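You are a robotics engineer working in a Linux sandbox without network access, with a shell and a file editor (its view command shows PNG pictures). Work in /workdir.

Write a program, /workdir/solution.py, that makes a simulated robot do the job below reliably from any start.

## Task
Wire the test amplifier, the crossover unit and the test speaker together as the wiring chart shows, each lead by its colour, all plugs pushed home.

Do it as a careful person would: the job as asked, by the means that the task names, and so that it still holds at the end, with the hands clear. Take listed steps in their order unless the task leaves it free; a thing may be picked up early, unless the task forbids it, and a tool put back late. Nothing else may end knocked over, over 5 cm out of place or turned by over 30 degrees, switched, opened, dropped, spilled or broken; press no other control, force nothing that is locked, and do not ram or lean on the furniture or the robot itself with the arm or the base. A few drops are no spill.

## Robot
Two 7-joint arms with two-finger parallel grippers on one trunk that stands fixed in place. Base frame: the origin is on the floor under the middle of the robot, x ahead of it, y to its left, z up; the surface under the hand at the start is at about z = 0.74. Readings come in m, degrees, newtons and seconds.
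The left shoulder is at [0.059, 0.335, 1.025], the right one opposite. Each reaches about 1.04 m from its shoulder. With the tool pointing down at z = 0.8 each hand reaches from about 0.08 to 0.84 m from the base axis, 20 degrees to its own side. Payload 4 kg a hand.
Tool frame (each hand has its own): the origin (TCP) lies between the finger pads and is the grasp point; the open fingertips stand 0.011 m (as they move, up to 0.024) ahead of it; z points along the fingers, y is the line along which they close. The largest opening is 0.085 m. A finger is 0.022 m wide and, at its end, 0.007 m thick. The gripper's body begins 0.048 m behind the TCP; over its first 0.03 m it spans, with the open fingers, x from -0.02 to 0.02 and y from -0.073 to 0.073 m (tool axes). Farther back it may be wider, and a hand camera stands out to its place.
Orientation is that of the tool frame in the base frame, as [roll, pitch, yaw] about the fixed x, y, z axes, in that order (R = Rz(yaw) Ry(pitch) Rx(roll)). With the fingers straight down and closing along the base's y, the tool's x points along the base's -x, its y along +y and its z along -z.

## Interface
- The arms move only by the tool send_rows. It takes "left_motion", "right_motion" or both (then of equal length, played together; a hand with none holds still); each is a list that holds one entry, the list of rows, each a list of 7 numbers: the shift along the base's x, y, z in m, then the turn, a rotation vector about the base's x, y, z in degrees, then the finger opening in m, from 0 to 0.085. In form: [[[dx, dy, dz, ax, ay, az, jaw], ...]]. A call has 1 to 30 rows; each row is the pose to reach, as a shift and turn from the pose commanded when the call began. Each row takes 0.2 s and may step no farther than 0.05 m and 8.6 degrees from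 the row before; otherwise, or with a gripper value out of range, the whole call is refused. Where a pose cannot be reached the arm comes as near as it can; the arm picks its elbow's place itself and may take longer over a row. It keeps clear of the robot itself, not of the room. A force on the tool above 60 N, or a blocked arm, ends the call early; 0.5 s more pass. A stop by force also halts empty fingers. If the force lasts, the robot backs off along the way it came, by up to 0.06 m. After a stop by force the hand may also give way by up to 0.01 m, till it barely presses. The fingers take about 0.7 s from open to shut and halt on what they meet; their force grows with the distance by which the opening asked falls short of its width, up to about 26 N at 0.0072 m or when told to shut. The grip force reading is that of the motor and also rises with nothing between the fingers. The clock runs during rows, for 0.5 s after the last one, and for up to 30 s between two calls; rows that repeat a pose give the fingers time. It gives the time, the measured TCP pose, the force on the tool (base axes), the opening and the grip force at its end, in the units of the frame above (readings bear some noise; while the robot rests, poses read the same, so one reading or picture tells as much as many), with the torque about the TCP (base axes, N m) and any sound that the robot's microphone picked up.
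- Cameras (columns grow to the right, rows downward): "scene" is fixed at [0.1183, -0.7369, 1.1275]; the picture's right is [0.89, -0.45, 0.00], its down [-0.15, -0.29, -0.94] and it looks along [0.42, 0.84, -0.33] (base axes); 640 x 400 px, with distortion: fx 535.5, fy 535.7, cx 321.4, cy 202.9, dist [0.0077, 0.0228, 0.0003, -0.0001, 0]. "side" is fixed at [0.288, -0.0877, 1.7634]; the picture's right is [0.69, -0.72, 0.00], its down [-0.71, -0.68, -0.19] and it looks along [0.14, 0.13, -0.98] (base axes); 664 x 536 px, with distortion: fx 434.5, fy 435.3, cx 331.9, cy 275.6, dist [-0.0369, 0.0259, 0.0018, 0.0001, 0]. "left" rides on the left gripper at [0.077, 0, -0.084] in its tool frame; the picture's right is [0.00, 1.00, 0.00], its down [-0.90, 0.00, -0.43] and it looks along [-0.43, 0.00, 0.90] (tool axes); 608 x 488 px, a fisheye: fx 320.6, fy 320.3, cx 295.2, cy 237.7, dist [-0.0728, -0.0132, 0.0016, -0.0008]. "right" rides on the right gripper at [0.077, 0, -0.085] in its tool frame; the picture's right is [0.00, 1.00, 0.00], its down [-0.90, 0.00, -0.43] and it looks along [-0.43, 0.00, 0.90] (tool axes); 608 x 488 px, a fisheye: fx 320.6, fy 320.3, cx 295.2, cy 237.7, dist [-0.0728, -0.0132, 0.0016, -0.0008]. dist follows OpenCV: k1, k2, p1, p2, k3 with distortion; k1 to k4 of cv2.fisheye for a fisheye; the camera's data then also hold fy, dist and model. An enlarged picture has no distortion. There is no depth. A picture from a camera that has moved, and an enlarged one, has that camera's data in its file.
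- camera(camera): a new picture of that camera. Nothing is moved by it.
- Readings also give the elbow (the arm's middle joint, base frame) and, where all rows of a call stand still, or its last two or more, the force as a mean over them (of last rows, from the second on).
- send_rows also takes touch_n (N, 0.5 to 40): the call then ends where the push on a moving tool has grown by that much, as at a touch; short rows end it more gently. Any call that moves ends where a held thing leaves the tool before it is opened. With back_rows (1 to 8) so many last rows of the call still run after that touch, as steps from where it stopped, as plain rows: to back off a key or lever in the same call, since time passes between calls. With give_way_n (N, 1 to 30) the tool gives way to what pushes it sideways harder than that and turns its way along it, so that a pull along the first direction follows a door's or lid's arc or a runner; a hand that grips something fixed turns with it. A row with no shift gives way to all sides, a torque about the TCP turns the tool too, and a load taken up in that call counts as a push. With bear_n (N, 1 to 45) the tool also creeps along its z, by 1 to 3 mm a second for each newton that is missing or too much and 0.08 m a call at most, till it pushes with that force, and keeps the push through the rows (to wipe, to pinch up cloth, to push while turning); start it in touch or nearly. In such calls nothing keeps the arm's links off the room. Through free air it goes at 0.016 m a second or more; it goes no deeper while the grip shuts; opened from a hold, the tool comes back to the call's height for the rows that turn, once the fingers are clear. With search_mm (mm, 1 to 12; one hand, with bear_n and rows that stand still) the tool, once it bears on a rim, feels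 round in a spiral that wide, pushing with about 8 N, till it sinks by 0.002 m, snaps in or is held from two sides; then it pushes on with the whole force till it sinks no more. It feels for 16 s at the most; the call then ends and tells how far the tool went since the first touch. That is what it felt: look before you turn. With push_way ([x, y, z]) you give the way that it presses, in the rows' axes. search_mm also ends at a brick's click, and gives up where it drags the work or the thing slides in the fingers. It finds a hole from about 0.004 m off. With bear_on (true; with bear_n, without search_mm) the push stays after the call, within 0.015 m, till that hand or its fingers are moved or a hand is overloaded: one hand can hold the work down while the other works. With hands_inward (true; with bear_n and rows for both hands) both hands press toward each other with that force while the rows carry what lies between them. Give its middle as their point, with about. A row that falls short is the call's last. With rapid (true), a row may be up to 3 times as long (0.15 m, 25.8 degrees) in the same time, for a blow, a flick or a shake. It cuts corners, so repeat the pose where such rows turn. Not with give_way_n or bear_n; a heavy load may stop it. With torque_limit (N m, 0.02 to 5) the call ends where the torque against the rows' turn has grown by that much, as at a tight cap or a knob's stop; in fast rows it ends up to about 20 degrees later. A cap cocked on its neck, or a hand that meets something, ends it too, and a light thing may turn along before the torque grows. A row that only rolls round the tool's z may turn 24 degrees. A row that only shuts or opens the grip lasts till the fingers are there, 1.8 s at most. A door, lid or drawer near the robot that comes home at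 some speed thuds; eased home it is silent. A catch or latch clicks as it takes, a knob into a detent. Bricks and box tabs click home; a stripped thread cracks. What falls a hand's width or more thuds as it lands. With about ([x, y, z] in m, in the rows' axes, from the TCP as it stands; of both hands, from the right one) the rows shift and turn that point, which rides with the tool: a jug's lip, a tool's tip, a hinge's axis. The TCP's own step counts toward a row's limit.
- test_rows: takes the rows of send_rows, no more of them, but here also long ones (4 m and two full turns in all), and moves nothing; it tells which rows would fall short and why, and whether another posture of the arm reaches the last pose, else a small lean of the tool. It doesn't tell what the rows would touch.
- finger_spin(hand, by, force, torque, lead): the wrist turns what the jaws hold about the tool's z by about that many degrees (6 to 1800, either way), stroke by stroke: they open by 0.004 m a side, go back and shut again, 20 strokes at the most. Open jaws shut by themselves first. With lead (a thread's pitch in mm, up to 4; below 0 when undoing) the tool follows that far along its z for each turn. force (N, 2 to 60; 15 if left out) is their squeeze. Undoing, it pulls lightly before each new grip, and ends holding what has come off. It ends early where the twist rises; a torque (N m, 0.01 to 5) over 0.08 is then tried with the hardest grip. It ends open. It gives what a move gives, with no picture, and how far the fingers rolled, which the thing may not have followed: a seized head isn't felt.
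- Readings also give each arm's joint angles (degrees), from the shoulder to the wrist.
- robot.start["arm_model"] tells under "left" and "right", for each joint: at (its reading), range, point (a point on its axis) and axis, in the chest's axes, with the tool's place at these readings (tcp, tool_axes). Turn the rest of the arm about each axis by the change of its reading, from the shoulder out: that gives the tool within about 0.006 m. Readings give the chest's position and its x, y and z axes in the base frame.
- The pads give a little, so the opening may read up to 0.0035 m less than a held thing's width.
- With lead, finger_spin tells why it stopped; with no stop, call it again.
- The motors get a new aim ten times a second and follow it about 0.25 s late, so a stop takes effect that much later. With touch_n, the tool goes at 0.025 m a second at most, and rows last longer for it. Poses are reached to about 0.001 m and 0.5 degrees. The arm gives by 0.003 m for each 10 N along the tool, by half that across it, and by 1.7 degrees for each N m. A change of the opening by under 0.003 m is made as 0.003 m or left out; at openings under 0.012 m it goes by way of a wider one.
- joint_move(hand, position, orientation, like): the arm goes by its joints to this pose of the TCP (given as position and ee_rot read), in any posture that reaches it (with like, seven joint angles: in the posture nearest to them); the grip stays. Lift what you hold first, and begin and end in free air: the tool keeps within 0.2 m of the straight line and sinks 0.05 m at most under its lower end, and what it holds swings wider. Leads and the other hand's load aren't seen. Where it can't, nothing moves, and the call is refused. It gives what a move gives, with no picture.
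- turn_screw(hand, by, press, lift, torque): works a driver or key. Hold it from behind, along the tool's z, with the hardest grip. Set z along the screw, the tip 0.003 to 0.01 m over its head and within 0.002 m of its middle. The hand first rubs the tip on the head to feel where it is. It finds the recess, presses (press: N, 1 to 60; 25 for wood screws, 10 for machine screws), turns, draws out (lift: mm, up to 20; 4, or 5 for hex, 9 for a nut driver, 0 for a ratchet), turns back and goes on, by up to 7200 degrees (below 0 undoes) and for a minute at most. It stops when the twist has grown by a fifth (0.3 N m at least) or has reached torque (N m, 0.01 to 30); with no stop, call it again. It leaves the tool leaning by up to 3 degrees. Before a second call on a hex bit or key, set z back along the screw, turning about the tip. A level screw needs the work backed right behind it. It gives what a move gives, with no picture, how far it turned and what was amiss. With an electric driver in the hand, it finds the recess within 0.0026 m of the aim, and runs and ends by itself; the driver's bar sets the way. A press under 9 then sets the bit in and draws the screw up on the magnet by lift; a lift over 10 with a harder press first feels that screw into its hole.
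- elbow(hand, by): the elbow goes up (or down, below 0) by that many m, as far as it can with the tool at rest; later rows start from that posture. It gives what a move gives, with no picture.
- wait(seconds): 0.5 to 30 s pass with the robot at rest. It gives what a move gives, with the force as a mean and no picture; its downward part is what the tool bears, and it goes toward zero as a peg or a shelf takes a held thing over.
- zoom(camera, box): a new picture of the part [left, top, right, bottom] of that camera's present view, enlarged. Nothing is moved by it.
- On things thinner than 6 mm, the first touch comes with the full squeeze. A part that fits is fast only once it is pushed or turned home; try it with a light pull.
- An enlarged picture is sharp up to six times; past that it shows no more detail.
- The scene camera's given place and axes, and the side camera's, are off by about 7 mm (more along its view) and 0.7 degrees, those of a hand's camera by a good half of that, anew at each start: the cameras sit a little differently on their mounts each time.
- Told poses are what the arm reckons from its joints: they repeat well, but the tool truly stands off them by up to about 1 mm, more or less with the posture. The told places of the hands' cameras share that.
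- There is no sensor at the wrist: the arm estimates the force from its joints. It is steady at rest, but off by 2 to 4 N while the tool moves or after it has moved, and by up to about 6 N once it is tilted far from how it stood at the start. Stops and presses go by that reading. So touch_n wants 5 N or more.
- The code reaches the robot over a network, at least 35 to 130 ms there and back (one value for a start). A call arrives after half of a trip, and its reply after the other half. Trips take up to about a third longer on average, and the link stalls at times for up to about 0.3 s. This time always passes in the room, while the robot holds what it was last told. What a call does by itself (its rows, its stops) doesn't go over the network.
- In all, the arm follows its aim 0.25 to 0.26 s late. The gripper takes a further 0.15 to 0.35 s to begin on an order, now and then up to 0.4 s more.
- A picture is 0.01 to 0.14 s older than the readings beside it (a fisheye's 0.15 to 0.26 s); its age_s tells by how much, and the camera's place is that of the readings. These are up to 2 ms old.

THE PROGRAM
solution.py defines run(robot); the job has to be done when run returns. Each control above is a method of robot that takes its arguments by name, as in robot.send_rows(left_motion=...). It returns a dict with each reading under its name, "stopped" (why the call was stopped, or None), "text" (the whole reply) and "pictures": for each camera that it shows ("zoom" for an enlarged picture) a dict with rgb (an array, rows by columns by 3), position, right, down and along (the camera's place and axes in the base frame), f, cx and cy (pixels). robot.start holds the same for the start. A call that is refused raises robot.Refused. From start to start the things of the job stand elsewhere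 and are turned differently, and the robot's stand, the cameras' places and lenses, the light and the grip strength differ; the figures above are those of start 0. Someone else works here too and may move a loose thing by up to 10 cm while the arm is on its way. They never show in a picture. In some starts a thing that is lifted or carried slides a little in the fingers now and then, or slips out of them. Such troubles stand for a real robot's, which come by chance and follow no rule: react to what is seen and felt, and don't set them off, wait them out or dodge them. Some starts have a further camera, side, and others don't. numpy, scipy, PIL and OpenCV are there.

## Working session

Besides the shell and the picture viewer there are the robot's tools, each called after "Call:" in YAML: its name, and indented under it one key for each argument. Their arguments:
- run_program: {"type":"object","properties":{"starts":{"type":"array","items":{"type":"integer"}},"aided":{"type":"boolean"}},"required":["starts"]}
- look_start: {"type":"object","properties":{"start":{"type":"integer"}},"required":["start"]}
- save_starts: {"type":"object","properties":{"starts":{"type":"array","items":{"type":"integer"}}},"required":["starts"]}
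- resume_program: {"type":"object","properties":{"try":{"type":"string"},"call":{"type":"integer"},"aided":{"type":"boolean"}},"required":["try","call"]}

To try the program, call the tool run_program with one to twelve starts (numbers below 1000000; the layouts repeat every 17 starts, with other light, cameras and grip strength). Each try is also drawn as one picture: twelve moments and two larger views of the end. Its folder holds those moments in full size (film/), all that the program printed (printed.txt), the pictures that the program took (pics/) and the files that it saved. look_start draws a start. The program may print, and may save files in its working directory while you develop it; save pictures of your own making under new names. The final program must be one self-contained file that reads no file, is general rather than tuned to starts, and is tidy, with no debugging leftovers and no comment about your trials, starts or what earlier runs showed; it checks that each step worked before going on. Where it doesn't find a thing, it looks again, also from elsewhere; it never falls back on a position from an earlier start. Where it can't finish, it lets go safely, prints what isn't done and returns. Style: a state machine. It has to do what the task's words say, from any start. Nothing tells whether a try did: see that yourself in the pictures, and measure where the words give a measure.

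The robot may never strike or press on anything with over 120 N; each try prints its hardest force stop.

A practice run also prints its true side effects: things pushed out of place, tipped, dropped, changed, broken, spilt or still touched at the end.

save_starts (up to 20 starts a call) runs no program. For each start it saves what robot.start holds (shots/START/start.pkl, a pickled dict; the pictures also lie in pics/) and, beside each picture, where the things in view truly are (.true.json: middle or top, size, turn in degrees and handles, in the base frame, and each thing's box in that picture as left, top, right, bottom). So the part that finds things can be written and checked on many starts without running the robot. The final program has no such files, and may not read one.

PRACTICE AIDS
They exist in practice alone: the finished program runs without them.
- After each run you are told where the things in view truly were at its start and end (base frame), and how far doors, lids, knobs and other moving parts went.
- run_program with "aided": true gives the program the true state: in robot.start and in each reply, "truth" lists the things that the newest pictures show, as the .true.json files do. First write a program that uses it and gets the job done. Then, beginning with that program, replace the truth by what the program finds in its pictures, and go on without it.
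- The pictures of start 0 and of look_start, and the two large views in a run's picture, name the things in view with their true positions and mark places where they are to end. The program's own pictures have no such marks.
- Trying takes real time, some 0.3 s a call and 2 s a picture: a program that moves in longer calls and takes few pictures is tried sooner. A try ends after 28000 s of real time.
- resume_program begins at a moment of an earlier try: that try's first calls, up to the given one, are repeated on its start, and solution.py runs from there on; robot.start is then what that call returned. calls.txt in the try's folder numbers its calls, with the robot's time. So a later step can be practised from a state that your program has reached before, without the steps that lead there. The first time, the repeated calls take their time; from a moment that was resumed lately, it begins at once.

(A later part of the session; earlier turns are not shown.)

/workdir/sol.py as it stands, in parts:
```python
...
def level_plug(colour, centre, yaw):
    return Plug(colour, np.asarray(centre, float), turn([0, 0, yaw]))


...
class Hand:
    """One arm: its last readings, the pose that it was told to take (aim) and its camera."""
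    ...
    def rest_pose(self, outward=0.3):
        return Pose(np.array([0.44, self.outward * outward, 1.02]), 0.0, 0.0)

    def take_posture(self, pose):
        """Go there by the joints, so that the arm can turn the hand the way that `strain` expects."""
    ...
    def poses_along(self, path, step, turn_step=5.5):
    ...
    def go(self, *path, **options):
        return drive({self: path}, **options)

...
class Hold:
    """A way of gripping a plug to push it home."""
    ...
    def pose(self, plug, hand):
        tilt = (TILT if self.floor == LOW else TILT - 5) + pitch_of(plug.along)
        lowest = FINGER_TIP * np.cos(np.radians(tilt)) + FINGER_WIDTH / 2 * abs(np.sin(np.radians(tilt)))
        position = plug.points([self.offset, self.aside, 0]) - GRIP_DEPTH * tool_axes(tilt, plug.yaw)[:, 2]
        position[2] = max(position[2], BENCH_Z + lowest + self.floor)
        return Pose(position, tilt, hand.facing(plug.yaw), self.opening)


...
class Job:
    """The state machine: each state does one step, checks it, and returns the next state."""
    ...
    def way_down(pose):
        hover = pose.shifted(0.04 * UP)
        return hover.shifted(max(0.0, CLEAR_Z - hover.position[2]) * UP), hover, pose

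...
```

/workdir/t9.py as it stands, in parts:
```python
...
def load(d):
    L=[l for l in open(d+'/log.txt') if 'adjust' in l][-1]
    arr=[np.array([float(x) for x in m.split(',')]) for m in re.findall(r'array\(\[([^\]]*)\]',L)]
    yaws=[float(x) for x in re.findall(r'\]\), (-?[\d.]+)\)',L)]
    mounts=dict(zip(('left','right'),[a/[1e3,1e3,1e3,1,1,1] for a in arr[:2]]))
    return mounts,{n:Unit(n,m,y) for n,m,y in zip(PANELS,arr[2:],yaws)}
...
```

Call:
run_program:
  starts: [97,114,115,116,91,94,96,100,101,104]

```text
start 97: the program ran to its end; ended at 680 s after 364 calls; force stops 0; side effects: none; picture: runs/023_start97/film.png
truly, at the start (base frame, m): black lead middle [0.493, 0.234, 0.745]; black plug middle [0.61, 0.247, 0.748], turned 104.0 degrees; black plug middle [0.612, 0.196, 0.747], turned 69.0 degrees; red lead middle [0.529, 0.407, 0.743]; red plug middle [0.655, 0.394, 0.747], turned -107.0 degrees; red plug middle [0.641, 0.348, 0.747], turned -107.0 degrees; blue lead middle [0.498, -0.195, 0.743]; blue plug middle [0.62, -0.184, 0.747], turned -100.0 degrees; blue plug middle [0.624, -0.232, 0.747], turned -95.0 degrees; green lead middle [0.483, 0.136, 0.743]; green plug middle [0.607, 0.117, 0.747], turned -110.0 degrees; green plug middle [0.593, 0.072, 0.747], turned -107.0 degrees; yellow lead middle [0.499, -0.091, 0.745]; yellow plug middle [0.617, -0.074, 0.748], turned 104.0 degrees; yellow plug middle [0.62, -0.119, 0.747], turned 74.0 degrees; test amplifier middle [0.785, 0.295, 0.777], turned -90.0 degrees
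truly, at the end (base frame, m): black lead middle [0.58, 0.191, 0.765]; black plug middle [0.698, 0.253, 0.782], turned 90.0 degrees; black plug middle [0.676, 0.12, 0.782], turned 93.0 degrees; red lead middle [0.568, 0.243, 0.762]; red plug middle [0.698, 0.307, 0.782], turned -90.0 degrees; red plug middle [0.674, 0.167, 0.782], turned -87.0 degrees; blue lead middle [0.586, -0.092, 0.768]; blue plug middle [0.679, 0.059, 0.782], turned -87.0 degrees; blue plug middle [0.689, -0.191, 0.782], turned -86.0 degrees; green lead middle [0.586, -0.115, 0.764]; green plug middle [0.682, 0.012, 0.782], turned -87.0 degrees; green plug middle [0.694, -0.245, 0.782], turned -86.0 degrees; yellow lead middle [0.582, -0.1, 0.777]; yellow plug middle [0.684, -0.036, 0.782], turned 93.0 degrees; yellow plug middle [0.686, -0.136, 0.782], turned 94.0 degrees; black thumb nut middle [0.45, -0.43, 0.748], turned 90.0 degrees
Green lead, speaker COM: the plug slipped out of the fingers.
Green lead, speaker COM: the hand did not get to the socket.
Green lead, speaker COM: the hand did not get to the socket.
Green lead, speaker COM: the hand did not get to the socket.
Green lead, speaker COM: the hand did not get to the socket.
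Green lead, speaker COM: the hole is not seen.
All ten plugs are home.

start 114: the program ran to its end; ended at 444 s after 237 calls; force stops 0; side effects: none; picture: runs/023_start114/film.png
truly, at the start (base frame, m): black lead middle [0.493, 0.234, 0.745]; black plug middle [0.61, 0.246, 0.748], turned 104.0 degrees; black plug middle [0.612, 0.196, 0.747], turned 69.0 degrees; red lead middle [0.529, 0.407, 0.743]; red plug middle [0.655, 0.394, 0.747], turned -107.0 degrees; red plug middle [0.641, 0.348, 0.747], turned -107.0 degrees; blue lead middle [0.498, -0.195, 0.743]; blue plug middle [0.62, -0.184, 0.747], turned -100.0 degrees; blue plug middle [0.624, -0.232, 0.747], turned -95.0 degrees; green lead middle [0.483, 0.136, 0.743]; green plug middle [0.608, 0.117, 0.747], turned -110.0 degrees; green plug middle [0.593, 0.071, 0.747], turned -107.0 degrees; yellow lead middle [0.499, -0.091, 0.745]; yellow plug middle [0.617, -0.074, 0.748], turned 104.0 degrees; yellow plug middle [0.62, -0.119, 0.747], turned 74.0 degrees
truly, at the end (base frame, m): black lead middle [0.579, 0.194, 0.765]; black plug middle [0.699, 0.253, 0.782], turned 90.0 degrees; black plug middle [0.674, 0.121, 0.782], turned 91.0 degrees; red lead middle [0.568, 0.245, 0.762]; red plug middle [0.699, 0.307, 0.782], turned -90.0 degrees; red plug middle [0.673, 0.169, 0.782], turned -89.0 degrees; blue lead middle [0.584, -0.071, 0.762]; blue plug middle [0.676, 0.061, 0.782], turned -89.0 degrees; blue plug middle [0.699, -0.181, 0.782], turned -90.0 degrees; green lead middle [0.584, -0.108, 0.76]; green plug middle [0.677, 0.013, 0.782], turned -88.0 degrees; green plug middle [0.699, -0.236, 0.782], turned -90.0 degrees; yellow lead middle [0.586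, -0.079, 0.782]; yellow plug middle [0.678, -0.035, 0.782], turned 91.0 degrees; yellow plug middle [0.698, -0.126, 0.782], turned 90.0 degrees; black thumb nut middle [0.45, -0.43, 0.748], turned 90.0 degrees
Green lead, speaker COM: the plug slipped out of the fingers.
All ten plugs are home.

start 115: the program ran to its end; ended at 452 s after 248 calls; force stops 0; side effects: none; picture: runs/023_start115/film.png
truly, at the start (base frame, m): black lead middle [0.36, 0.164, 0.743]; black plug middle [0.482, 0.196, 0.747], turned -87.0 degrees; black plug middle [0.485, 0.148, 0.747], turned -87.0 degrees; red lead middle [0.303, 0.26, 0.743]; red plug middle [0.423, 0.301, 0.747], turned -82.0 degrees; red plug middle [0.43, 0.254, 0.747], turned -82.0 degrees; blue lead middle [0.294, -0.224, 0.743]; blue plug middle [0.42, -0.231, 0.747], turned -104.0 degrees; blue plug middle [0.409, -0.278, 0.747], turned -104.0 degrees; green lead middle [0.336, 0.005, 0.743]; green plug middle [0.447, 0.067, 0.747], turned -72.0 degrees; green plug middle [0.462, 0.021, 0.747], turned -72.0 degrees; yellow lead middle [0.36, -0.146, 0.743]; yellow plug middle [0.473, -0.088, 0.747], turned -74.0 degrees; yellow plug middle [0.486, -0.134, 0.747], turned -74.0 degrees; test amplifier middle [0.629, 0.249, 0.777], turned -85.0 degrees
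truly, at the end (base frame, m): black lead middle [0.423, 0.132, 0.762]; black plug middle [0.547, 0.2, 0.782], turned -85.0 degrees; black plug middle [0.538, 0.064, 0.782], turned -90.0 degrees; red lead middle [0.42, 0.181, 0.762]; red plug middle [0.542, 0.254, 0.782], turned -85.0 degrees; red plug middle [0.537, 0.112, 0.782], turned -90.0 degrees; blue lead middle [0.434, -0.126, 0.766]; blue plug middle [0.538, 0.004, 0.782], turned -90.0 degrees; blue plug middle [0.535, -0.239, 0.782], turned -88.0 degrees; green lead middle [0.433, -0.165, 0.765]; green plug middle [0.538, -0.044, 0.782], turned -89.0 degrees; green plug middle [0.537, -0.294, 0.782], turned -88.0 degrees; yellow lead middle [0.416, -0.14, 0.758]; yellow plug middle [0.539, -0.092, 0.782], turned -90.0 degrees; yellow plug middle [0.533, -0.184, 0.782], turned -88.0 degrees; test speaker middle [0.622, -0.256, 0.786], turned -88.0 degrees
Black lead, amplifier MINUS: the plug slipped out of the fingers.
All ten plugs are home.

start 116: the program ran to its end; ended at 492 s after 265 calls; force stops 0; side effects: none; picture: runs/023_start116/film.png
truly, at the start (base frame, m): black lead middle [0.528, 0.09, 0.743]; black plug middle [0.653, 0.11, 0.747], turned -92.0 degrees; black plug middle [0.651, 0.062, 0.747], turned -92.0 degrees; red lead middle [0.421, 0.146, 0.743]; red plug middle [0.534, 0.204, 0.747], turned -74.0 degrees; red plug middle [0.547, 0.158, 0.747], turned -74.0 degrees; blue lead middle [0.456, -0.291, 0.743]; blue plug middle [0.582, -0.292, 0.747], turned -101.0 degrees; blue plug middle [0.573, -0.339, 0.747], turned -101.0 degrees; green lead middle [0.488, -0.129, 0.743]; green plug middle [0.588, -0.048, 0.747], turned -63.0 degrees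; green plug middle [0.608, -0.093, 0.747], turned -62.0 degrees; yellow lead middle [0.472, -0.21, 0.743]; yellow plug middle [0.587, -0.168, 0.747], turned -79.0 degrees; yellow plug middle [0.6, -0.202, 0.747], turned -79.0 degrees
truly, at the end (base frame, m): black lead middle [0.58, 0.085, 0.762]; black plug middle [0.699, 0.152, 0.782], turned -90.0 degrees; black plug middle [0.699, 0.019, 0.782], turned -90.0 degrees; red lead middle [0.58, 0.135, 0.762]; red plug middle [0.699, 0.206, 0.782], turned -90.0 degrees; red plug middle [0.699, 0.067, 0.782], turned -90.0 degrees; blue lead middle [0.587, -0.158, 0.766]; blue plug middle [0.699, -0.041, 0.782], turned -90.0 degrees; blue plug middle [0.689, -0.284, 0.782], turned -95.0 degrees; green lead middle [0.586, -0.208, 0.765]; green plug middle [0.699, -0.089, 0.782], turned -90.0 degrees; green plug middle [0.684, -0.339, 0.782], turned -95.0 degrees; yellow lead middle [0.576, -0.18, 0.759]; yellow plug middle [0.699, -0.137, 0.782], turned -90.0 degrees; yellow plug middle [0.694, -0.23, 0.782], turned -95.0 degrees; spike box middle [0.515, 0.51, 0.748], turned -6.0 degrees
Black lead, amplifier MINUS: the plug slipped out of the fingers.
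Blue lead, crossover LOW: the plug has to be drawn into the open.
All ten plugs are home.

start 91: the program ran to its end; ended at 493 s after 275 calls; force stops 0; side effects: none; picture: runs/023_start91/film.png
truly, at the start (base frame, m): black lead middle [0.412, 0.129, 0.743]; black plug middle [0.537, 0.149, 0.747], turned -92.0 degrees; black plug middle [0.535, 0.101, 0.747], turned -92.0 degrees; red lead middle [0.395, 0.258, 0.743]; red plug middle [0.508, 0.316, 0.747], turned -74.0 degrees; red plug middle [0.521, 0.27, 0.747], turned -74.0 degrees; blue lead middle [0.334, -0.26, 0.743]; blue plug middle [0.451, -0.212, 0.747], turned -79.0 degrees; blue plug middle [0.46, -0.259, 0.747], turned -79.0 degrees; green lead middle [0.382, 0.021, 0.743]; green plug middle [0.507, -0.001, 0.747], turned -111.0 degrees; green plug middle [0.489, -0.045, 0.747], turned -111.0 degrees; yellow lead middle [0.388, -0.11, 0.743]; yellow plug middle [0.515, -0.105, 0.747], turned -99.0 degrees; yellow plug middle [0.507, -0.153, 0.747], turned -99.0 degrees; test speaker middle [0.685, -0.25, 0.786], turned -90.0 degrees
truly, at the end (base frame, m): black lead middle [0.471, 0.137, 0.761]; black plug middle [0.589, 0.209, 0.782], turned -91.0 degrees; black plug middle [0.591, 0.066, 0.782], turned -87.0 degrees; red lead middle [0.471, 0.187, 0.763]; red plug middle [0.59, 0.263, 0.782], turned -91.0 degrees; red plug middle [0.589, 0.114, 0.782], turned -87.0 degrees; blue lead middle [0.488, -0.114, 0.766]; blue plug middle [0.594, 0.006, 0.782], turned -87.0 degrees; blue plug middle [0.599, -0.23, 0.782], turned -90.0 degrees; green lead middle [0.491, -0.165, 0.765]; green plug middle [0.596, -0.042, 0.782], turned -87.0 degrees; green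 plug middle [0.599, -0.284, 0.782], turned -90.0 degrees; yellow lead middle [0.478, -0.134, 0.76]; yellow plug middle [0.598, -0.09, 0.782], turned -87.0 degrees; yellow plug middle [0.599, -0.175, 0.782], turned -90.0 degrees; black thumb nut middle [0.35, -0.48, 0.748], turned 90.0 degrees
Black lead, amplifier MINUS: the plug slipped out of the fingers.
Blue lead, crossover LOW: the plug did not snap in.
Blue lead, crossover LOW: the plug needs another push.
All ten plugs are home.

start 94: the program ran to its end; ended at 517 s after 296 calls; force stops 0; side effects: none; picture: runs/023_start94/film.png
truly, at the start (base frame, m): black lead middle [0.36, 0.167, 0.743]; black plug middle [0.486, 0.154, 0.747], turned -107.0 degrees; black plug middle [0.472, 0.108, 0.747], turned -107.0 degrees; red lead middle [0.416, 0.343, 0.743]; red plug middle [0.538, 0.311, 0.747], turned -116.0 degrees; red plug middle [0.518, 0.267, 0.747], turned -116.0 degrees; blue lead middle [0.429, -0.34, 0.743]; blue plug middle [0.535, -0.27, 0.747], turned -68.0 degrees; blue plug middle [0.553, -0.314, 0.747], turned -68.0 degrees; green lead middle [0.364, 0.038, 0.743]; green plug middle [0.493, 0.039, 0.747], turned -97.0 degrees; green plug middle [0.48, 0.002, 0.747], turned -97.0 degrees; yellow lead middle [0.38, -0.046, 0.743]; yellow plug middle [0.493, -0.096, 0.747], turned -123.0 degrees; yellow plug middle [0.47, -0.138, 0.747], turned -129.0 degrees; test speaker middle [0.685, -0.25, 0.786], turned -90.0 degrees
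truly, at the end (base frame, m): black lead middle [0.48, 0.137, 0.761]; black plug middle [0.599, 0.203, 0.782], turned -90.0 degrees; black plug middle [0.599, 0.069, 0.782], turned -90.0 degrees; red lead middle [0.48, 0.186, 0.762]; red plug middle [0.598, 0.257, 0.782], turned -90.0 degrees; red plug middle [0.599, 0.117, 0.782], turned -90.0 degrees; blue lead middle [0.492, -0.111, 0.765]; blue plug middle [0.599, 0.009, 0.782], turned -90.0 degrees; blue plug middle [0.599, -0.23, 0.782], turned -90.0 degrees; green lead middle [0.493, -0.161, 0.766]; green plug middle [0.599, -0.039, 0.782], turned -90.0 degrees; green plug middle [0.599, -0.285, 0.782], turned -90.0 degrees; yellow lead middle [0.478, -0.132, 0.759]; yellow plug middle [0.599, -0.087, 0.782], turned -90.0 degrees; yellow plug middle [0.599, -0.175, 0.782], turned -90.0 degrees; black thumb nut middle [0.35, -0.48, 0.748], turned 90.0 degrees
Yellow lead, speaker TWEETER: the plug slipped out of the fingers.
Yellow lead, speaker TWEETER: the plug slipped out of the fingers.
Black lead, crossover IN-: the plug slipped out of the fingers.
Red lead, crossover IN+: the plug slipped out of the fingers.
All ten plugs are home.

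start 96: the program ran to its end; ended at 1524 s after 749 calls; force stops 0; side effects: none; picture: runs/023_start96/film.png
truly, at the start (base frame, m): black lead middle [0.49, 0.206, 0.746]; black plug middle [0.617, 0.231, 0.747], turned -86.0 degrees; black plug middle [0.608, 0.212, 0.747], turned -79.0 degrees; red lead middle [0.447, 0.361, 0.743]; red plug middle [0.574, 0.353, 0.747], turned -104.0 degrees; red plug middle [0.562, 0.307, 0.747], turned -104.0 degrees; blue lead middle [0.438, -0.127, 0.743]; blue plug middle [0.556, -0.081, 0.747], turned -80.0 degrees; blue plug middle [0.565, -0.128, 0.747], turned -80.0 degrees; green lead middle [0.502, 0.177, 0.744]; green plug middle [0.622, 0.138, 0.747], turned -120.0 degrees; green plug middle [0.601, 0.098, 0.747], turned -119.0 degrees; yellow lead middle [0.465, 0.008, 0.743]; yellow plug middle [0.59, 0.024, 0.747], turned -93.0 degrees; yellow plug middle [0.587, -0.024, 0.747], turned -93.0 degrees
truly, at the end (base frame, m): black lead middle [0.582, 0.207, 0.762]; black plug middle [0.675, 0.301, 0.782], turned -89.0 degrees; black plug middle [0.699, 0.169, 0.782], turned -90.0 degrees; red lead middle [0.533, 0.274, 0.753]; red plug middle [0.675, 0.355, 0.782], turned -90.0 degrees; red plug middle [0.568, 0.109, 0.75], turned -169.0 degrees; blue lead middle [0.591, -0.012, 0.766]; blue plug middle [0.699, 0.108, 0.782], turned -90.0 degrees; blue plug middle [0.699, -0.129, 0.782], turned -90.0 degrees; green lead middle [0.591, 0.164, 0.762]; green plug middle [0.532, 0.294, 0.747], turned 40.0 degrees; green plug middle [0.699, 0.061, 0.782], turned -90.0 degrees; yellow lead middle [0.578, -0.035, 0.761]; yellow plug middle [0.699, 0.012, 0.782], turned -90.0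 degrees; yellow plug middle [0.699, -0.074, 0.782], turned -90.0 degrees; black thumb nut middle [0.45, -0.38, 0.748], turned 90.0 degrees
o the open.
Black lead, crossover IN-: the plug has to be drawn into the open.
Green lead, speaker COM: the plug slipped out of the fingers.
Green lead, crossover COM: the plug has to be drawn into the open.
Green lead, crossover COM: the plug has to be drawn into the open.
Green lead, crossover COM: the plug has to be drawn into the open.
Red lead, amplifier PLUS: the plug slipped out of the fingers.
Red lead, crossover IN+: the plug has turned in the fingers.
Red lead, crossover IN+: the plug has to be drawn into the open.
Red lead, crossover IN+: the plug has to be drawn into the open.
Red lead, crossover IN+: the plug has to be drawn into the open.
Red lead, crossover IN+: the plug has to be drawn into the open.
Green lead, speaker COM: the plug has to be drawn into the open.
Green lead, speaker COM: the hand did not get to the socket.
Green lead, speaker COM: the plug has to be drawn into the open.
Green lead, speaker COM: the plug has to be drawn into the open.
Red lead, crossover IN+: the plug has to be drawn into the open.
Green lead, speaker COM: the plug has to be drawn into the open.
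Red lead, crossover IN+: the plug has to be drawn into the open.
Green lead, speaker COM: the plug has to be drawn into the open.
Red lead, crossover IN+: the plug has to be drawn into the open.
Green lead, speaker COM: the plug has to be drawn into the open.
Red lead, crossover IN+: the plug has to be drawn into the open.
Green lead, speaker COM: there is no room for the fingers.
Red lead, crossover IN+: the plug has to be drawn into the open.
Green lead, speaker COM: the plug has to be drawn into the open.
Red lead, crossover IN+: the plug has to be drawn into the open.
Green lead, speaker COM: the plug has to be drawn into the open.
Red lead, crossover IN+: the plug has to be drawn into the open.
Green lead, speaker COM: the plug has to be drawn into the open.
Red lead, crossover IN+: the plug has to be drawn into the open.
Green lead, speaker COM: there is no room for the fingers.
Red lead, crossover IN+: the plug has to be drawn into the open.
Green lead, speaker COM: there is no room for the fingers.
Red lead, crossover IN+: the plug has to be drawn into the open.
Green lead, speaker COM: the plug has to be drawn into the open.
Red lead, crossover IN+: the plug has to be drawn into the open.
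Green lead, speaker COM: the plug has to be drawn into the open.
Not done: the red plug is not home in crossover IN+.
Not done: the green plug is not home in speaker COM.

start 100: the program ran to its end; ended at 443 s after 245 calls; force stops 0; side effects: none; picture: runs/023_start100/film.png
truly, at the start (base frame, m): black lead middle [0.476, 0.255, 0.743]; black plug middle [0.596, 0.296, 0.747], turned -82.0 degrees; black plug middle [0.603, 0.248, 0.747], turned -82.0 degrees; red lead middle [0.453, 0.347, 0.743]; red plug middle [0.556, 0.42, 0.747], turned -66.0 degrees; red plug middle [0.576, 0.377, 0.747], turned -66.0 degrees; blue lead middle [0.442, -0.069, 0.745]; blue plug middle [0.562, -0.123, 0.747], turned -122.0 degrees; blue plug middle [0.522, -0.162, 0.747], turned -122.0 degrees; green lead middle [0.473, 0.055, 0.743]; green plug middle [0.587, 0.111, 0.747], turned -75.0 degrees; green plug middle [0.599, 0.065, 0.747], turned -75.0 degrees; yellow lead middle [0.443, -0.105, 0.744]; yellow plug middle [0.532, -0.016, 0.747], turned -59.0 degrees; yellow plug middle [0.559, -0.056, 0.747], turned -54.0 degrees; test speaker middle [0.722, -0.159, 0.786], turned -97.0 degrees
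truly, at the end (base frame, m): black lead middle [0.529, 0.235, 0.762]; black plug middle [0.648, 0.303, 0.782], turned -90.0 degrees; black plug middle [0.649, 0.169, 0.782], turned -90.0 degrees; red lead middle [0.53, 0.286, 0.762]; red plug middle [0.648, 0.357, 0.782], turned -90.0 degrees; red plug middle [0.649, 0.217, 0.782], turned -90.0 degrees; blue lead middle [0.542, -0.024, 0.765]; blue plug middle [0.649, 0.109, 0.782], turned -90.0 degrees; blue plug middle [0.64, -0.13, 0.782], turned -96.0 degrees; green lead middle [0.535, -0.052, 0.766]; green plug middle [0.649, 0.061, 0.782], turned -90.0 degrees; green plug middle [0.633, -0.184, 0.782], turned -97.0 degrees; yellow lead middle [0.527, -0.034, 0.758]; yellow plug middle [0.649, 0.013, 0.782], turned -89.0 degrees; yellow plug middle [0.646, -0.075, 0.782], turned -96.0 degrees; black thumb nut middle [0.4, -0.38, 0.748], turned 90.0 degrees
Yellow lead, crossover HIGH: there is no room for the fingers.
Yellow lead, crossover HIGH: the plug has to be drawn into the open.
All ten plugs are home.

start 101: the program ran to its end; ended at 509 s after 283 calls; force stops 0; side effects: none; picture: runs/023_start101/film.png
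truly, at the start (base frame, m): black lead middle [0.459, 0.041, 0.743]; black plug middle [0.582, 0.07, 0.747], turned -88.0 degrees; black plug middle [0.584, 0.022, 0.747], turned -88.0 degrees; red lead middle [0.44, 0.239, 0.743]; red plug middle [0.566, 0.232, 0.747], turned -104.0 degrees; red plug middle [0.555, 0.185, 0.747], turned -104.0 degrees; blue lead middle [0.386, -0.219, 0.744]; blue plug middle [0.501, -0.247, 0.747], turned -119.0 degrees; blue plug middle [0.503, -0.277, 0.747], turned -107.0 degrees; green lead middle [0.44, -0.066, 0.743]; green plug middle [0.566, -0.054, 0.747], turned -95.0 degrees; green plug middle [0.562, -0.101, 0.747], turned -95.0 degrees; yellow lead middle [0.476, -0.24, 0.743]; yellow plug middle [0.597, -0.201, 0.747], turned -83.0 degrees; yellow plug middle [0.602, -0.249, 0.747], turned -83.0 degrees; test speaker middle [0.734, -0.301, 0.786], turned -91.0 degrees
truly, at the end (base frame, m): black lead middle [0.518, 0.083, 0.761]; black plug middle [0.634, 0.153, 0.782], turned -86.0 degrees; black plug middle [0.641, 0.022, 0.782], turned -90.0 degrees; red lead middle [0.516, 0.13, 0.762]; red plug middle [0.63, 0.207, 0.782], turned -86.0 degrees; red plug middle [0.641, 0.07, 0.782], turned -90.0 degrees; blue lead middle [0.539, -0.157, 0.764]; blue plug middle [0.641, -0.038, 0.782], turned -90.0 degrees; blue plug middle [0.648, -0.28, 0.782], turned -91.0 degrees; green lead middle [0.539, -0.212, 0.764]; green plug middle [0.641, -0.086, 0.782], turned -90.0 degrees; green plug middle [0.647, -0.335, 0.782], turned -91.0 degrees; yellow lead middle [0.524, -0.176, 0.759]; yellow plug middle [0.641, -0.134, 0.782], turned -90.0 degrees; yellow plug middle [0.648, -0.225, 0.782], turned -91.0 degrees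; spike box middle [0.465, 0.51, 0.748], turned -6.0 degrees
Black lead, amplifier MINUS: the plug slipped out of the fingers.
Red lead, crossover IN+: the plug slipped out of the fingers.
Blue lead, crossover LOW: the plug has to be drawn into the open.
Yellow lead, speaker TWEETER: the plug has to be drawn into the open.
All ten plugs are home.

start 104: the program ran to its end; ended at 618 s after 340 calls; force stops 0; side effects: none; picture: runs/023_start104/film.png
truly, at the start (base frame, m): black lead middle [0.44, 0.206, 0.744]; black plug middle [0.552, 0.249, 0.747], turned -87.0 degrees; black plug middle [0.571, 0.206, 0.747], turned -78.0 degrees; red lead middle [0.46, 0.384, 0.743]; red plug middle [0.586, 0.37, 0.747], turned -107.0 degrees; red plug middle [0.572, 0.325, 0.747], turned -107.0 degrees; blue lead middle [0.479, -0.124, 0.745]; blue plug middle [0.594, -0.176, 0.747], turned -125.0 degrees; blue plug middle [0.566, -0.215, 0.747], turned -124.0 degrees; green lead middle [0.471, 0.147, 0.744]; green plug middle [0.596, 0.134, 0.747], turned -111.0 degrees; green plug middle [0.582, 0.083, 0.747], turned -106.0 degrees; yellow lead middle [0.456, -0.117, 0.744]; yellow plug middle [0.557, -0.044, 0.747], turned -67.0 degrees; yellow plug middle [0.58, -0.083, 0.747], turned -68.0 degrees; test amplifier middle [0.735, 0.295, 0.777], turned -90.0 degrees
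truly, at the end (base frame, m): black lead middle [0.521, 0.19, 0.762]; black plug middle [0.649, 0.253, 0.782], turned -90.0 degrees; black plug middle [0.63, 0.118, 0.782], turned -90.0 degrees; red lead middle [0.521, 0.242, 0.762]; red plug middle [0.649, 0.307, 0.782], turned -90.0 degrees; red plug middle [0.63, 0.166, 0.782], turned -90.0 degrees; blue lead middle [0.527, -0.067, 0.766]; blue plug middle [0.63, 0.058, 0.782], turned -89.0 degrees; blue plug middle [0.638, -0.187, 0.782], turned -92.0 degrees; green lead middle [0.532, -0.101, 0.765]; green plug middle [0.631, 0.01, 0.782], turned -89.0 degrees; green plug middle [0.636, -0.243, 0.782], turned -92.0 degrees; yellow lead middle [0.515, -0.091, 0.759]; yellow plug middle [0.631, -0.038, 0.782], turned -90.0 degrees; yellow plug middle [0.639, -0.133, 0.782], turned -91.0 degrees; black thumb nut middle [0.4, -0.43, 0.748], turned 90.0 degrees
Blue lead, crossover LOW: the plug has to be drawn into the open.
Blue lead, crossover LOW: the plug has to be drawn into the open.
Blue lead, crossover LOW: the plug has to be drawn into the open.
Blue lead, crossover LOW: the plug has to be drawn into the open.
Blue lead, crossover LOW: the hand did not get to the socket.
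Blue lead, crossover LOW: the plug has to be drawn into the open.
Blue lead, speaker WOOFER: the plug is not where it was seen.
Blue lead, speaker WOOFER: the plug has to be drawn into the open.
All ten plugs are home.
```

```bash
cd /workdir && python3 summ.py runs/023_start96 | cut -c1-330 | grep -v '^$' | head -48
```

```text
===== runs/023_start96 t 1523.5 Not done: the green plug is not home in speaker COM.
   
   x IN-: L(0.605,0.212,11) q0.96 m1 TOW 4.26 -0.025 !the plug has to be drawn into the open;
    x LOW L(0.554,-0.081,10);
   s WOOFER: R(0.563,-0.123,-64) q1.0 m3 lo-2/30 c0.0 SLIDE slid ok19.62
   s TWEETER: R(0.585,-0.026,-4) q0.98 m4 lo-2/30 c0.09 SLIDE slid ok20.87
    x HIGH L(0.596,0.035,36);
   x IN-: L(0.510,0.265,80) q0.95 X-0.01,0.006 m6 TOW 3.77 -0.025 !the plug has to be drawn into the open;
   x IN-: L(0.602,0.208,32) q0.92 m7 HI-6/24 c3.08 ok19.94
    a MINUS L(0.658,0.230,1);
   s COM: R(0.593,0.104,-45) q0.95 m9 lo-2/30 c0.0 DROP !the plug slipped out of the fingers;
   x COM: L(0.676,0.092,-40) q0.88 m10 TOW 3.4 -0.055 !the plug has to be drawn into the open;
   x COM: L(0.624,0.103,-67) q0.97 X0.006,0.011 m11 lo-9/30 c1.72 unreach TOW 1.28 -0.018 !the plug has to be drawn into the open;
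   x COM: R(0.593,0.107,-87) q0.83 m12 lo-6/30 c0.44 unreach TOW 0.84 -0.01 !the plug has to be drawn into the open;
   a PLUS: L(0.571,0.355,-14) q0.97 m13 lo-6/30 c0.9 DROP <thud> !the plug slipped out of the fingers;
    a PLUS L(0.577,0.353,-19);
   x IN+: L(0.588,0.269,-38) q0.9 m15 HI-2/24 c2.55 SLIDE slid !the plug has turned in the fingers; <stopped in row 13 (left hand): the force on the to>
   x IN+: L(0.631,0.252,-73) q0.95 m16 HI-2/24 c2.4 unreach TOW 2.98 0.016 !the plug has to be drawn into the open;
   x IN+: L(0.595,0.239,-76) q0.95 m17 lo-2/30 c0.0 unreach TOW 0.6 -0.002 !the plug has to be drawn into the open;
   x IN+: L(0.569,0.236,-82) q0.97 m18 lo-6/24 c1.17 unreach TOW 1.36 -0.01 !the plug has to be drawn into the open;
   x IN+: L(0.614,0.253,-63) q0.95 m19 HI-2/24 c1.8 unreach TOW 0.67 -0.002 !the plug has to be drawn into the open;
   s COM: R(0.578,0.113,-73) q0.99 m20 lo-2/24 c1.97 unreach TOW 0.92 0.007 !the plug has to be drawn into the open;
   s COM: R(0.512,0.086,-72) q1.0 m21 lo-2/30 c0.0 <stopped in row 18 (right hand): the force on the t> !the hand did not get to the socket;
    x COM R(0.495,0.075,-40);
   s COM: L(0.587,0.263,111) q0.85 m23 HI-2/30 c2.39 unreach TOW 1.55 0.016 !the plug has to be drawn into the open; <stopped in row 1 (left hand): the force on the too>
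   s COM: L(0.587,0.308,99) q0.91 m24 lo-2/30 c0.0 unreach TOW 0.77 0.007 !the plug has to be drawn into the open;
   x IN+: L(0.644,0.305,-62) q0.89 m25 TOW 4.85 -0.08 !the plug has to be drawn into the open;
   s COM: L(0.541,0.305,115) q1.0 m26 lo-2/30 c0.0 unreach TOW 0.66 -0.002 !the plug has to be drawn into the open;
   x IN+: L(0.593,0.270,-90) q0.93 X-0.02,-0.017 m27 TOW 5.26 -0.1 !the plug has to be drawn into the open;
   s COM: L(0.576,0.346,94) q0.93 m28 lo-2/30 c0.0 unreach TOW 0.75 0.007 !the plug has to be drawn into the open;
   x IN+: L(0.486,0.266,-110) q0.97 m29 lo-2/30 c0.0 unreach TOW 0.43 -0.002 !the plug has to be drawn into the open;
   s COM: L(0.546,0.351,99) q0.96 m30 lo-2/30 c0.0 unreach TOW 1.21 -0.018 !the plug has to be drawn into the open;
   x IN+: L(0.536,0.189,-88) q0.97 m31 lo-2/24 c0.83 unreach TOW 1.37 -0.002 !the plug has to be drawn into the open;
   s COM: R(0.576,0.321,92) q1.0 m32 lo-2/30 c0.04 unreach !there is no room for the fingers;
   x IN+: R(0.482,0.157,-108) q1.0 m33 lo-2/30 c0.0 unreach TOW 0.44 -0.002 !the plug has to be drawn into the open;
   s COM: L(0.576,0.322,92) q0.94 m34 lo-2/30 c0.0 unreach TOW 0.74 0.007 !the plug has to be drawn into the open;
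   x IN+: L(0.494,0.192,-108) q0.97 m35 lo-2/30 c0.0 unreach TOW 0.44 -0.002 !the plug has to be drawn into the open;
   s COM: L(0.550,0.287,128) q1.0 m36 lo-2/30 c0.28 unreach TOW 0.61 -0.002 !the plug has to be drawn into the open;
   x IN+: R(0.516,0.124,-108) q0.98 m37 HI-2/24 c2.69 unreach TOW 1.0 0.016 !the plug has to be drawn into the open;
   s COM: L(0.501,0.291,140) q0.98 m38 lo-2/30 c0.0 unreach TOW 0.28 -0.002 !the plug has to be drawn into the open;
   x IN+: R(0.505,0.093,-110) q0.98 m39 lo-2/30 c0.0 unreach TOW 0.43 -0.002 !the plug has to be drawn into the open;
   s COM: R(0.518,0.265,155) q1.0 m40 lo-2/30 c0.06 unreach !there is no room for the fingers;
   x IN+: R(0.475,0.087,-124) q0.98 m41 lo-2/30 c0.0 unreach TOW 0.36 -0.002 !the plug has to be drawn into the open;
   s COM: R(0.518,0.264,155) q1.0 m42 lo-2/30 c0.0 unreach !there is no room for the fingers;
   x IN+: R(0.446,0.119,-139) q0.98 m43 lo-2/30 c0.0 unreach TOW 0.29 -0.002 !the plug has to be drawn into the open;
   s COM: L(0.518,0.265,155) q1.0 m44 lo-2/30 c0.16 unreach TOW 0.37 -0.002 !the plug has to be drawn into the open;
   x IN+: L(0.508,0.122,-106) q0.97 m45 lo-2/24 c1.01 unreach TOW 1.46 -0.002 !the plug has to be drawn into the open;
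   s COM: L(0.631,0.283,96) q0.93 m46 TOW 3.45 -0.05 !the plug has to be drawn into the open;
```

View /workdir/runs/023_start96/film.png

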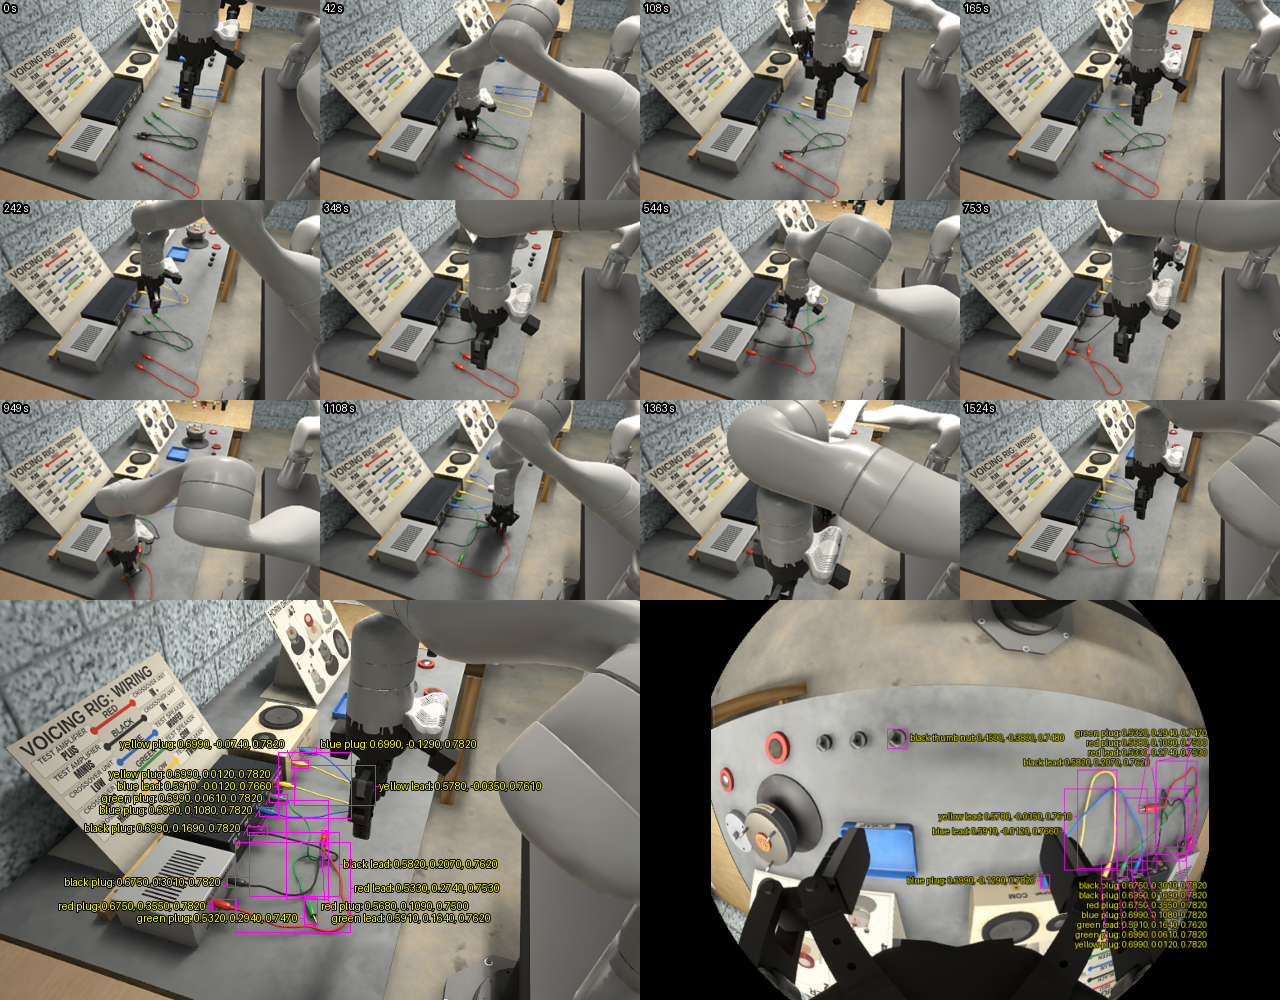

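```bash
cd /workdir && grep -A3 unreach runs/023_start96/log.txt | grep -v "^  tow\|SETBACK\|STATE\|^--" | cut -c1-700 | sed -n '1,4p;7,12p'; python3 - <<'EOF'
import pickle
s=pickle.load(open('/workdir/shots/0/start.pkl','rb'))
for h in ('left','right'):
    m=s['arm_model'][h]; print(h,{k:m[k] for k in m})
EOF
ls *.py
```

```text
  unreachable left [0.619 0.116 0.89 ] -67 left hand would fall short: row 2, 3, 4 (row 2: joint 7 at its end (1 is at the shoulder); short by 0.01 m and 9.0 degrees; another posture of the arm reaches the last pose)
  unreachable right [0.593 0.118 0.89 ] -87 right hand would fall short: row 2, 3, 4, 5 (row 2: joint 4 at its end (1 is at the shoulder); short by 0.033 m and 22.0 degrees; another posture of the arm reaches the last pose)
  unreachable left [0.627 0.256 0.89 ] -73 left hand would fall short: row 2, 3, 4, 5 (row 2: joint 7 at its end (1 is at the shoulder); short by 0.025 m and 31.0 degrees; another posture of the arm reaches the last pose)
  unreachable left [0.593 0.246 0.89 ] -76 left hand would fall short: row 2, 3, 4, 5 (row 2: joint 7 at its end (1 is at the shoulder); short by 0.015 m and 25.0 degrees; another posture of the arm reaches the last pose)
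  unreachable right [0.579 0.121 0.89 ] -73 right hand would fall short: row 2 (row 2: joint 4 at its end (1 is at the shoulder); short by 0.005 m and 3.0 degrees; another posture of the arm reaches the last pose)
  unreachable left [0.589 0.258 0.89 ] 111 left hand would fall short: row 8 (row 8: joint 4 at its end (1 is at the shoulder); short by 0.066 m and 16.0 degrees; no clear posture reaches the last pose from here; it does with the tool turned by [0.0, -30.0, 0.0] degrees about the base axes)
  unreachable left [0.588 0.301 0.89 ] 99 left hand would fall short: row 8 (row 8: joint 4 at its end (1 is at the shoulder); short by 0.029 m and 6.0 degrees; no clear posture reaches the last pose from here; it does with the tool turned by [-10.0, -11.0, -3.0] degrees about the base axes)
  unreachable left [0.544 0.299 0.89 ] 115 left hand would fall short: row 8 (row 8: joint 4 at its end (1 is at the shoulder); short by 0.029 m and 6.0 degrees; no clear posture reaches the last pose from here; it does with the tool turned by [-10.0, -11.0, -3.0] degrees about the base axes)
  unreachable left [0.576 0.339 0.89 ] 94 left hand would fall short: row 8 (row 8: joint 4 at its end (1 is at the shoulder); short by 0.028 m and 5.0 degrees; no clear posture reaches the last pose from here; it does with the tool turned by [-10.0, -11.0, -3.0] degrees about the base axes)
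  unreachable left [0.488 0.273 0.89 ] -110 left hand would fall short: row 2, 3, 4, 5, 6, 7 (row 2: joint 6, 7 at its end (1 is at the shoulder); short by 0.002 m and 6.0 degrees; another posture of the arm reaches the last pose)
left {'at': [-15.93, 23.09, -42.66, 80.68, 15.52, 82.15, 153.53], 'range': [[-175.0, 175.0], [-126.0, 126.0], [-175.0, 175.0], [2.0, 145.0], [-175.0, 175.0], [-117.0, 117.0], [-175.0, 175.0]], 'point': [[0.06, 0.33, -0.1284], [0.0585, 0.3352, 0.0], [0.1361, 0.3639, 0.1935], [0.2129, 0.381, 0.3887], [0.3952, 0.2832, 0.3622], [0.489, 0.2362, 0.3478], [0.489, 0.2359, 0.1803]], 'axis': [[0.0, 0.0, -1.0], [-0.2745, 0.9616, 0.0], [0.3771, 0.1076, 0.9199], [0.3976, 0.8783, -0.2657], [0.8865, -0.4424, -0.1357], [0.4464, 0.8948, -0.0006], [0.0006, -0.001, -1.0]], 'slides': [False, False, False, False, False, False, False], 'tcp': [0.4891, 0.2357, 0.0383], 'tool_axes': [[-1.0, 0.0007, -0.0006], [0.0007, 1.0, -0.001], [0.0006, -0.001, -1.0]]}
right {'at': [-9.53, 29.62, -46.27, 75.94, 21.08, 83.11, 144.63], 'range': [[-175.0, 175.0], [-126.0, 126.0], [-175.0, 175.0], [2.0, 145.0], [-175.0, 175.0], [-117.0, 117.0], [-175.0, 175.0]], 'point': [[0.06, -0.33, -0.1284], [0.0591, -0.3353, 0.0], [0.1606, -0.3588, 0.1829], [0.2599, -0.371, 0.3681], [0.4254, -0.2462, 0.3453], [0.511, -0.1851, 0.3326], [0.5109, -0.185, 0.1651]], 'axis': [[0.0, 0.0, 1.0], [0.1656, 0.9862, 0.0], [-0.4874, 0.0818, -0.8694], [-0.5051, 0.7857, 0.3571], [-0.8094, -0.5749, 0.1201], [-0.5791, 0.8153, 0.0001], [0.0001, 0.0, 1.0]], 'slides': [False, False, False, False, False, False, False], 'tcp': [0.5109, -0.185, 0.0231], 'tool_axes': [[-1.0, -0.0002, 0.0001], [-0.0002, 1.0, 0.0], [-0.0001, 0.0, -1.0]]}
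ba0.py
cal1.py
cam.py
drop_tail.py
dv.py
ed.py
ex1.py
ex2.py
ex3.py
ex4.py
ex5.py
ex6.py
ex7.py
ex8.py
ex_edge.py
ex_edge2.py
lib0.py
mont.py
pushstat.py
slip2_tail.py
slip_tail.py
sol.py
solution.py
stress_tail.py
summ.py
t1.py
t10.py
t2.py
t3.py
t4.py
t5.py
t6.py
t7.py
t8.py
t9.py
t_held.py
t_held2.py
t_survey.py
t_survey2.py
tr.py
```

```bash
cd /workdir && for r in 017 018 020 021 022 023; do echo $r $(for d in runs/${r}_*; do grep -c unreach $d/log.txt; done); done; python3 summ.py runs/023_start97 runs/023_start104 runs/023_start91 | cut -c1-330 | grep -v '^$'
```

```text
017 0 0 0 0 0 0 0 0 0 0 0 0
018 0 0 0 0 0 0 0 0 0 0 0 0
020 0 0 0 0 0 0 0 0 0 0
021 0 0 0 0 0 0 0 0
022 0 0 0 0 0 0 0 0 0 0 0 0
023 0 0 0 0 0 0 0 0 28 0
===== runs/023_start97 t 679.8 All ten plugs are home.
   
   x HIGH: R(0.615,-0.074,14) q0.99 m1 lo-2/30 c0.39 SLIDE slid ok27.82
   s TWEETER: R(0.628,-0.126,-54) q0.97 m2 lo-2/30 c0.0 SLIDE slid ok18.58
   x LOW: R(0.617,-0.183,-10) q1.0 m3 lo-2/30 c0.0 SLIDE slid ok19.55
   s WOOFER: R(0.607,-0.214,-45) q1.0 m4 lo-2/30 c0.0 slid ok21.79
   s COM: R(0.590,0.074,-17) q0.98 m5 lo-2/30 c0.0 DROP <thud> !the plug slipped out of the fingers;
   s COM: R(0.609,-0.168,-31) q0.99 m6 HI-2/24 c3.97 <stopped in row 11 (right hand): the force on the t> !the hand did not get to the socket;
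   s COM: R(0.598,-0.169,-32) q0.99 m7 HI-2/24 c2.01 <stopped in row 12 (right hand): the force on the t> !the hand did not get to the socket;
    x IN- L(0.611,0.199,-22);    a MINUS L(0.606,0.242,64);
   x IN+: L(0.639,0.349,-17) q0.97 m10 HI-2/30 c2.06 ok17.52
   a PLUS: L(0.648,0.391,40) q0.97 m11 lo-2/30 c0.0 SLIDE slid ok19.82
   s COM: R(0.596,-0.173,-30) q1.0 m12 lo-2/24 c0.6 <stopped in row 12 (right hand): the force on the t> !the hand did not get to the socket; <stopped in row 1 (right hand): the force on the to>
   s COM: R(0.588,-0.178,-36) q0.87 m13 HI-2/24 c3.08 <stopped in row 9 (right hand): the force on the to> !the hand did not get to the socket; <stopped in row 13 (right hand): the force on the t>
   x COM: L(0.590,0.052,33) q1.0 m14 lo-2/30 c0.0 SLIDE slid ok20.04
   s COM: R(0.576,-0.177,-33) q0.96 m15 HI-2/30 c5.36 !the hole is not seen;
   s COM: R(0.571,-0.182,-40) q0.93 m16 HI-2/24 c4.98 SLIDE slid ok21.26
===== runs/023_start104 t 617.9 All ten plugs are home.
   
   s TWEETER: R(0.575,-0.084,22) q1.0 m1 lo-2/30 c0.0 SLIDE slid ok17.78
    x HIGH R(0.553,-0.041,16);
   x IN-: L(0.567,0.206,12) q0.99 m3 lo-2/30 c0.0 SLIDE slid ok17.75
   a MINUS: L(0.563,0.257,18) q0.97 m4 lo-2/30 c0.0 SLIDE slid ok20.53
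   x LOW: R(0.592,-0.177,-43) q1.0 m5 TOW 5.52 -0.105 !the plug has to be drawn into the open; <stopped in row 1 (right hand): the force on the to>
   x LOW: R(0.524,-0.167,-27) q0.97 m6 TOW 6.41 -0.13 !the plug has to be drawn into the open;
   x LOW: R(0.516,-0.160,-30) q1.0 m7 TOW 4.1 0.016 !the plug has to be drawn into the open;
    x IN+ L(0.567,0.325,-18);
   a PLUS: L(0.584,0.370,38) q0.96 m9 lo-2/30 c0.0 SLIDE ok17.76
   x LOW: R(0.516,-0.132,-20) q0.9 X0.004,0.013 m10 TOW 5.12 -0.025 !the plug has to be drawn into the open;
   s COM: R(0.577,0.084,-16) q1.0 m11 lo-6/30 c0.4 SLIDE slid ok19.84
   x COM: L(0.526,0.135,87) q0.85 m12 HI-2/30 c1.81 ok19.29
   x LOW: R(0.498,-0.102,-14) q1.0 m13 HI-2/30 c1.57 <stopped in row 10 (right hand): the force on the t> !the hand did not get to the socket;
   x LOW: L(0.499,-0.102,-20) q0.91 X-0.024,-0.019 m14 TOW 4.31 -0.08 !the plug has to be drawn into the open;
   x LOW: L(0.441,0.002,32) q1.0 m15 lo-2/30 c0.0 SLIDE ok20.13
   s WOOFER: L(0.460,-0.084,120) q0.33 !the plug is not where it was seen;
   s WOOFER: R(0.500,-0.140,-46) q0.78 X-0.023,0.011 m16 TOW 5.49 -0.105 !the plug has to be drawn into the open;
   s WOOFER: R(0.483,-0.144,-52) q0.98 m17 HI-2/24 c3.05 SLIDE slid ok19.94
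===== runs/023_start91 t 492.6 All ten plugs are home.
   
   x HIGH: R(0.512,-0.105,-9) q0.99 m1 lo-2/30 c0.0 SLIDE slid ok18.66
    s TWEETER R(0.532,-0.180,-29);    s COM R(0.487,-0.044,-21);
   x COM: L(0.484,-0.022,54) q1.0 m4 lo-2/30 c0.0 SLIDE slid ok20.36
   a MINUS: L(0.535,0.149,-2) q0.97 m5 lo-2/30 c0.0 DROP !the plug slipped out of the fingers;
   a MINUS: L(0.529,0.149,-4) q0.97 m6 lo-2/30 c0.0 SLIDE slid ok19.12
   x IN-: L(0.535,0.096,-26) q0.96 m7 lo-2/30 c0.0 SLIDE ok22.81
    x IN+ L(0.519,0.269,16);    a PLUS L(0.505,0.314,48);
   x LOW: R(0.448,-0.214,11) q0.95 X0.006,0.013 m10 HI-9/24 c5.36 SLIDE slid <stopped in row 7 (right hand): the held thing left> NOSNAP25.87 !the plug did not snap in; VLOW(5.4,1.0,0.0) !the plug needs another push; ok17.74
   s WOOFER: R(0.436,-0.246,-67) q1.0 m11 lo-2/30 c0.0 SLIDE slid ok18.57
```

```bash
cd /workdir && cat > ex_flip.py <<'EOF'
def run(robot):
    global POSTURE
    hands=[Hand(robot,"left"),Hand(robot,"right")]
    for like in ([-10.0, 22.0, -35.0, 82.0, 14.0, 81.0, 155.0],[-25,30,-55,82,-150,-81,-25],[15,22,10,82,160,-81,0]):
        POSTURE=like
        for hand in hands:
            hand.take_posture(hand.rest_pose())
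        r=robot.wait(seconds=0.5); print(like, r["t"], r["left_joint angles"], r["right_joint angles"], r["left_elbow"], hands[0].position, hands[0].aim.yaw)
        hand=hands[0]; hands[1].go(hands[1].rest_pose(0.5))
        for x,y in ((0.62,0.3),(0.62,0.1),(0.45,0.25),(0.45,0.0),(0.55,-0.1)):
            line=""
            for yaw in range(-150,181,30):
                p=Hold(-0.002,0.03).pose(level_plug("red",[x,y,0.747],yaw),hand); p=replace(p,yaw=yaw)
                home=Hold(-0.002,0.03).pose(level_plug("red",[0.66,max(y,0.05),0.782],0),hand)
                rows=hand.rows(hand.poses_along([*Job.way_down(p),home],step=0.3,turn_step=45))
                t=robot.test_rows(left_motion=[rows])["text"]
                m=re.search(r"joint ([\d, ]+) at its end",t)
                line+=" %5s"%("ok" if "fall short" not in t else "j"+m[1].replace(", ","") if m else "x")
            print(x,y,line)
        hands[1].go(hands[1].rest_pose())
EOF
cat sol.py ex_flip.py > solution.py
```

```text
(no output)
```

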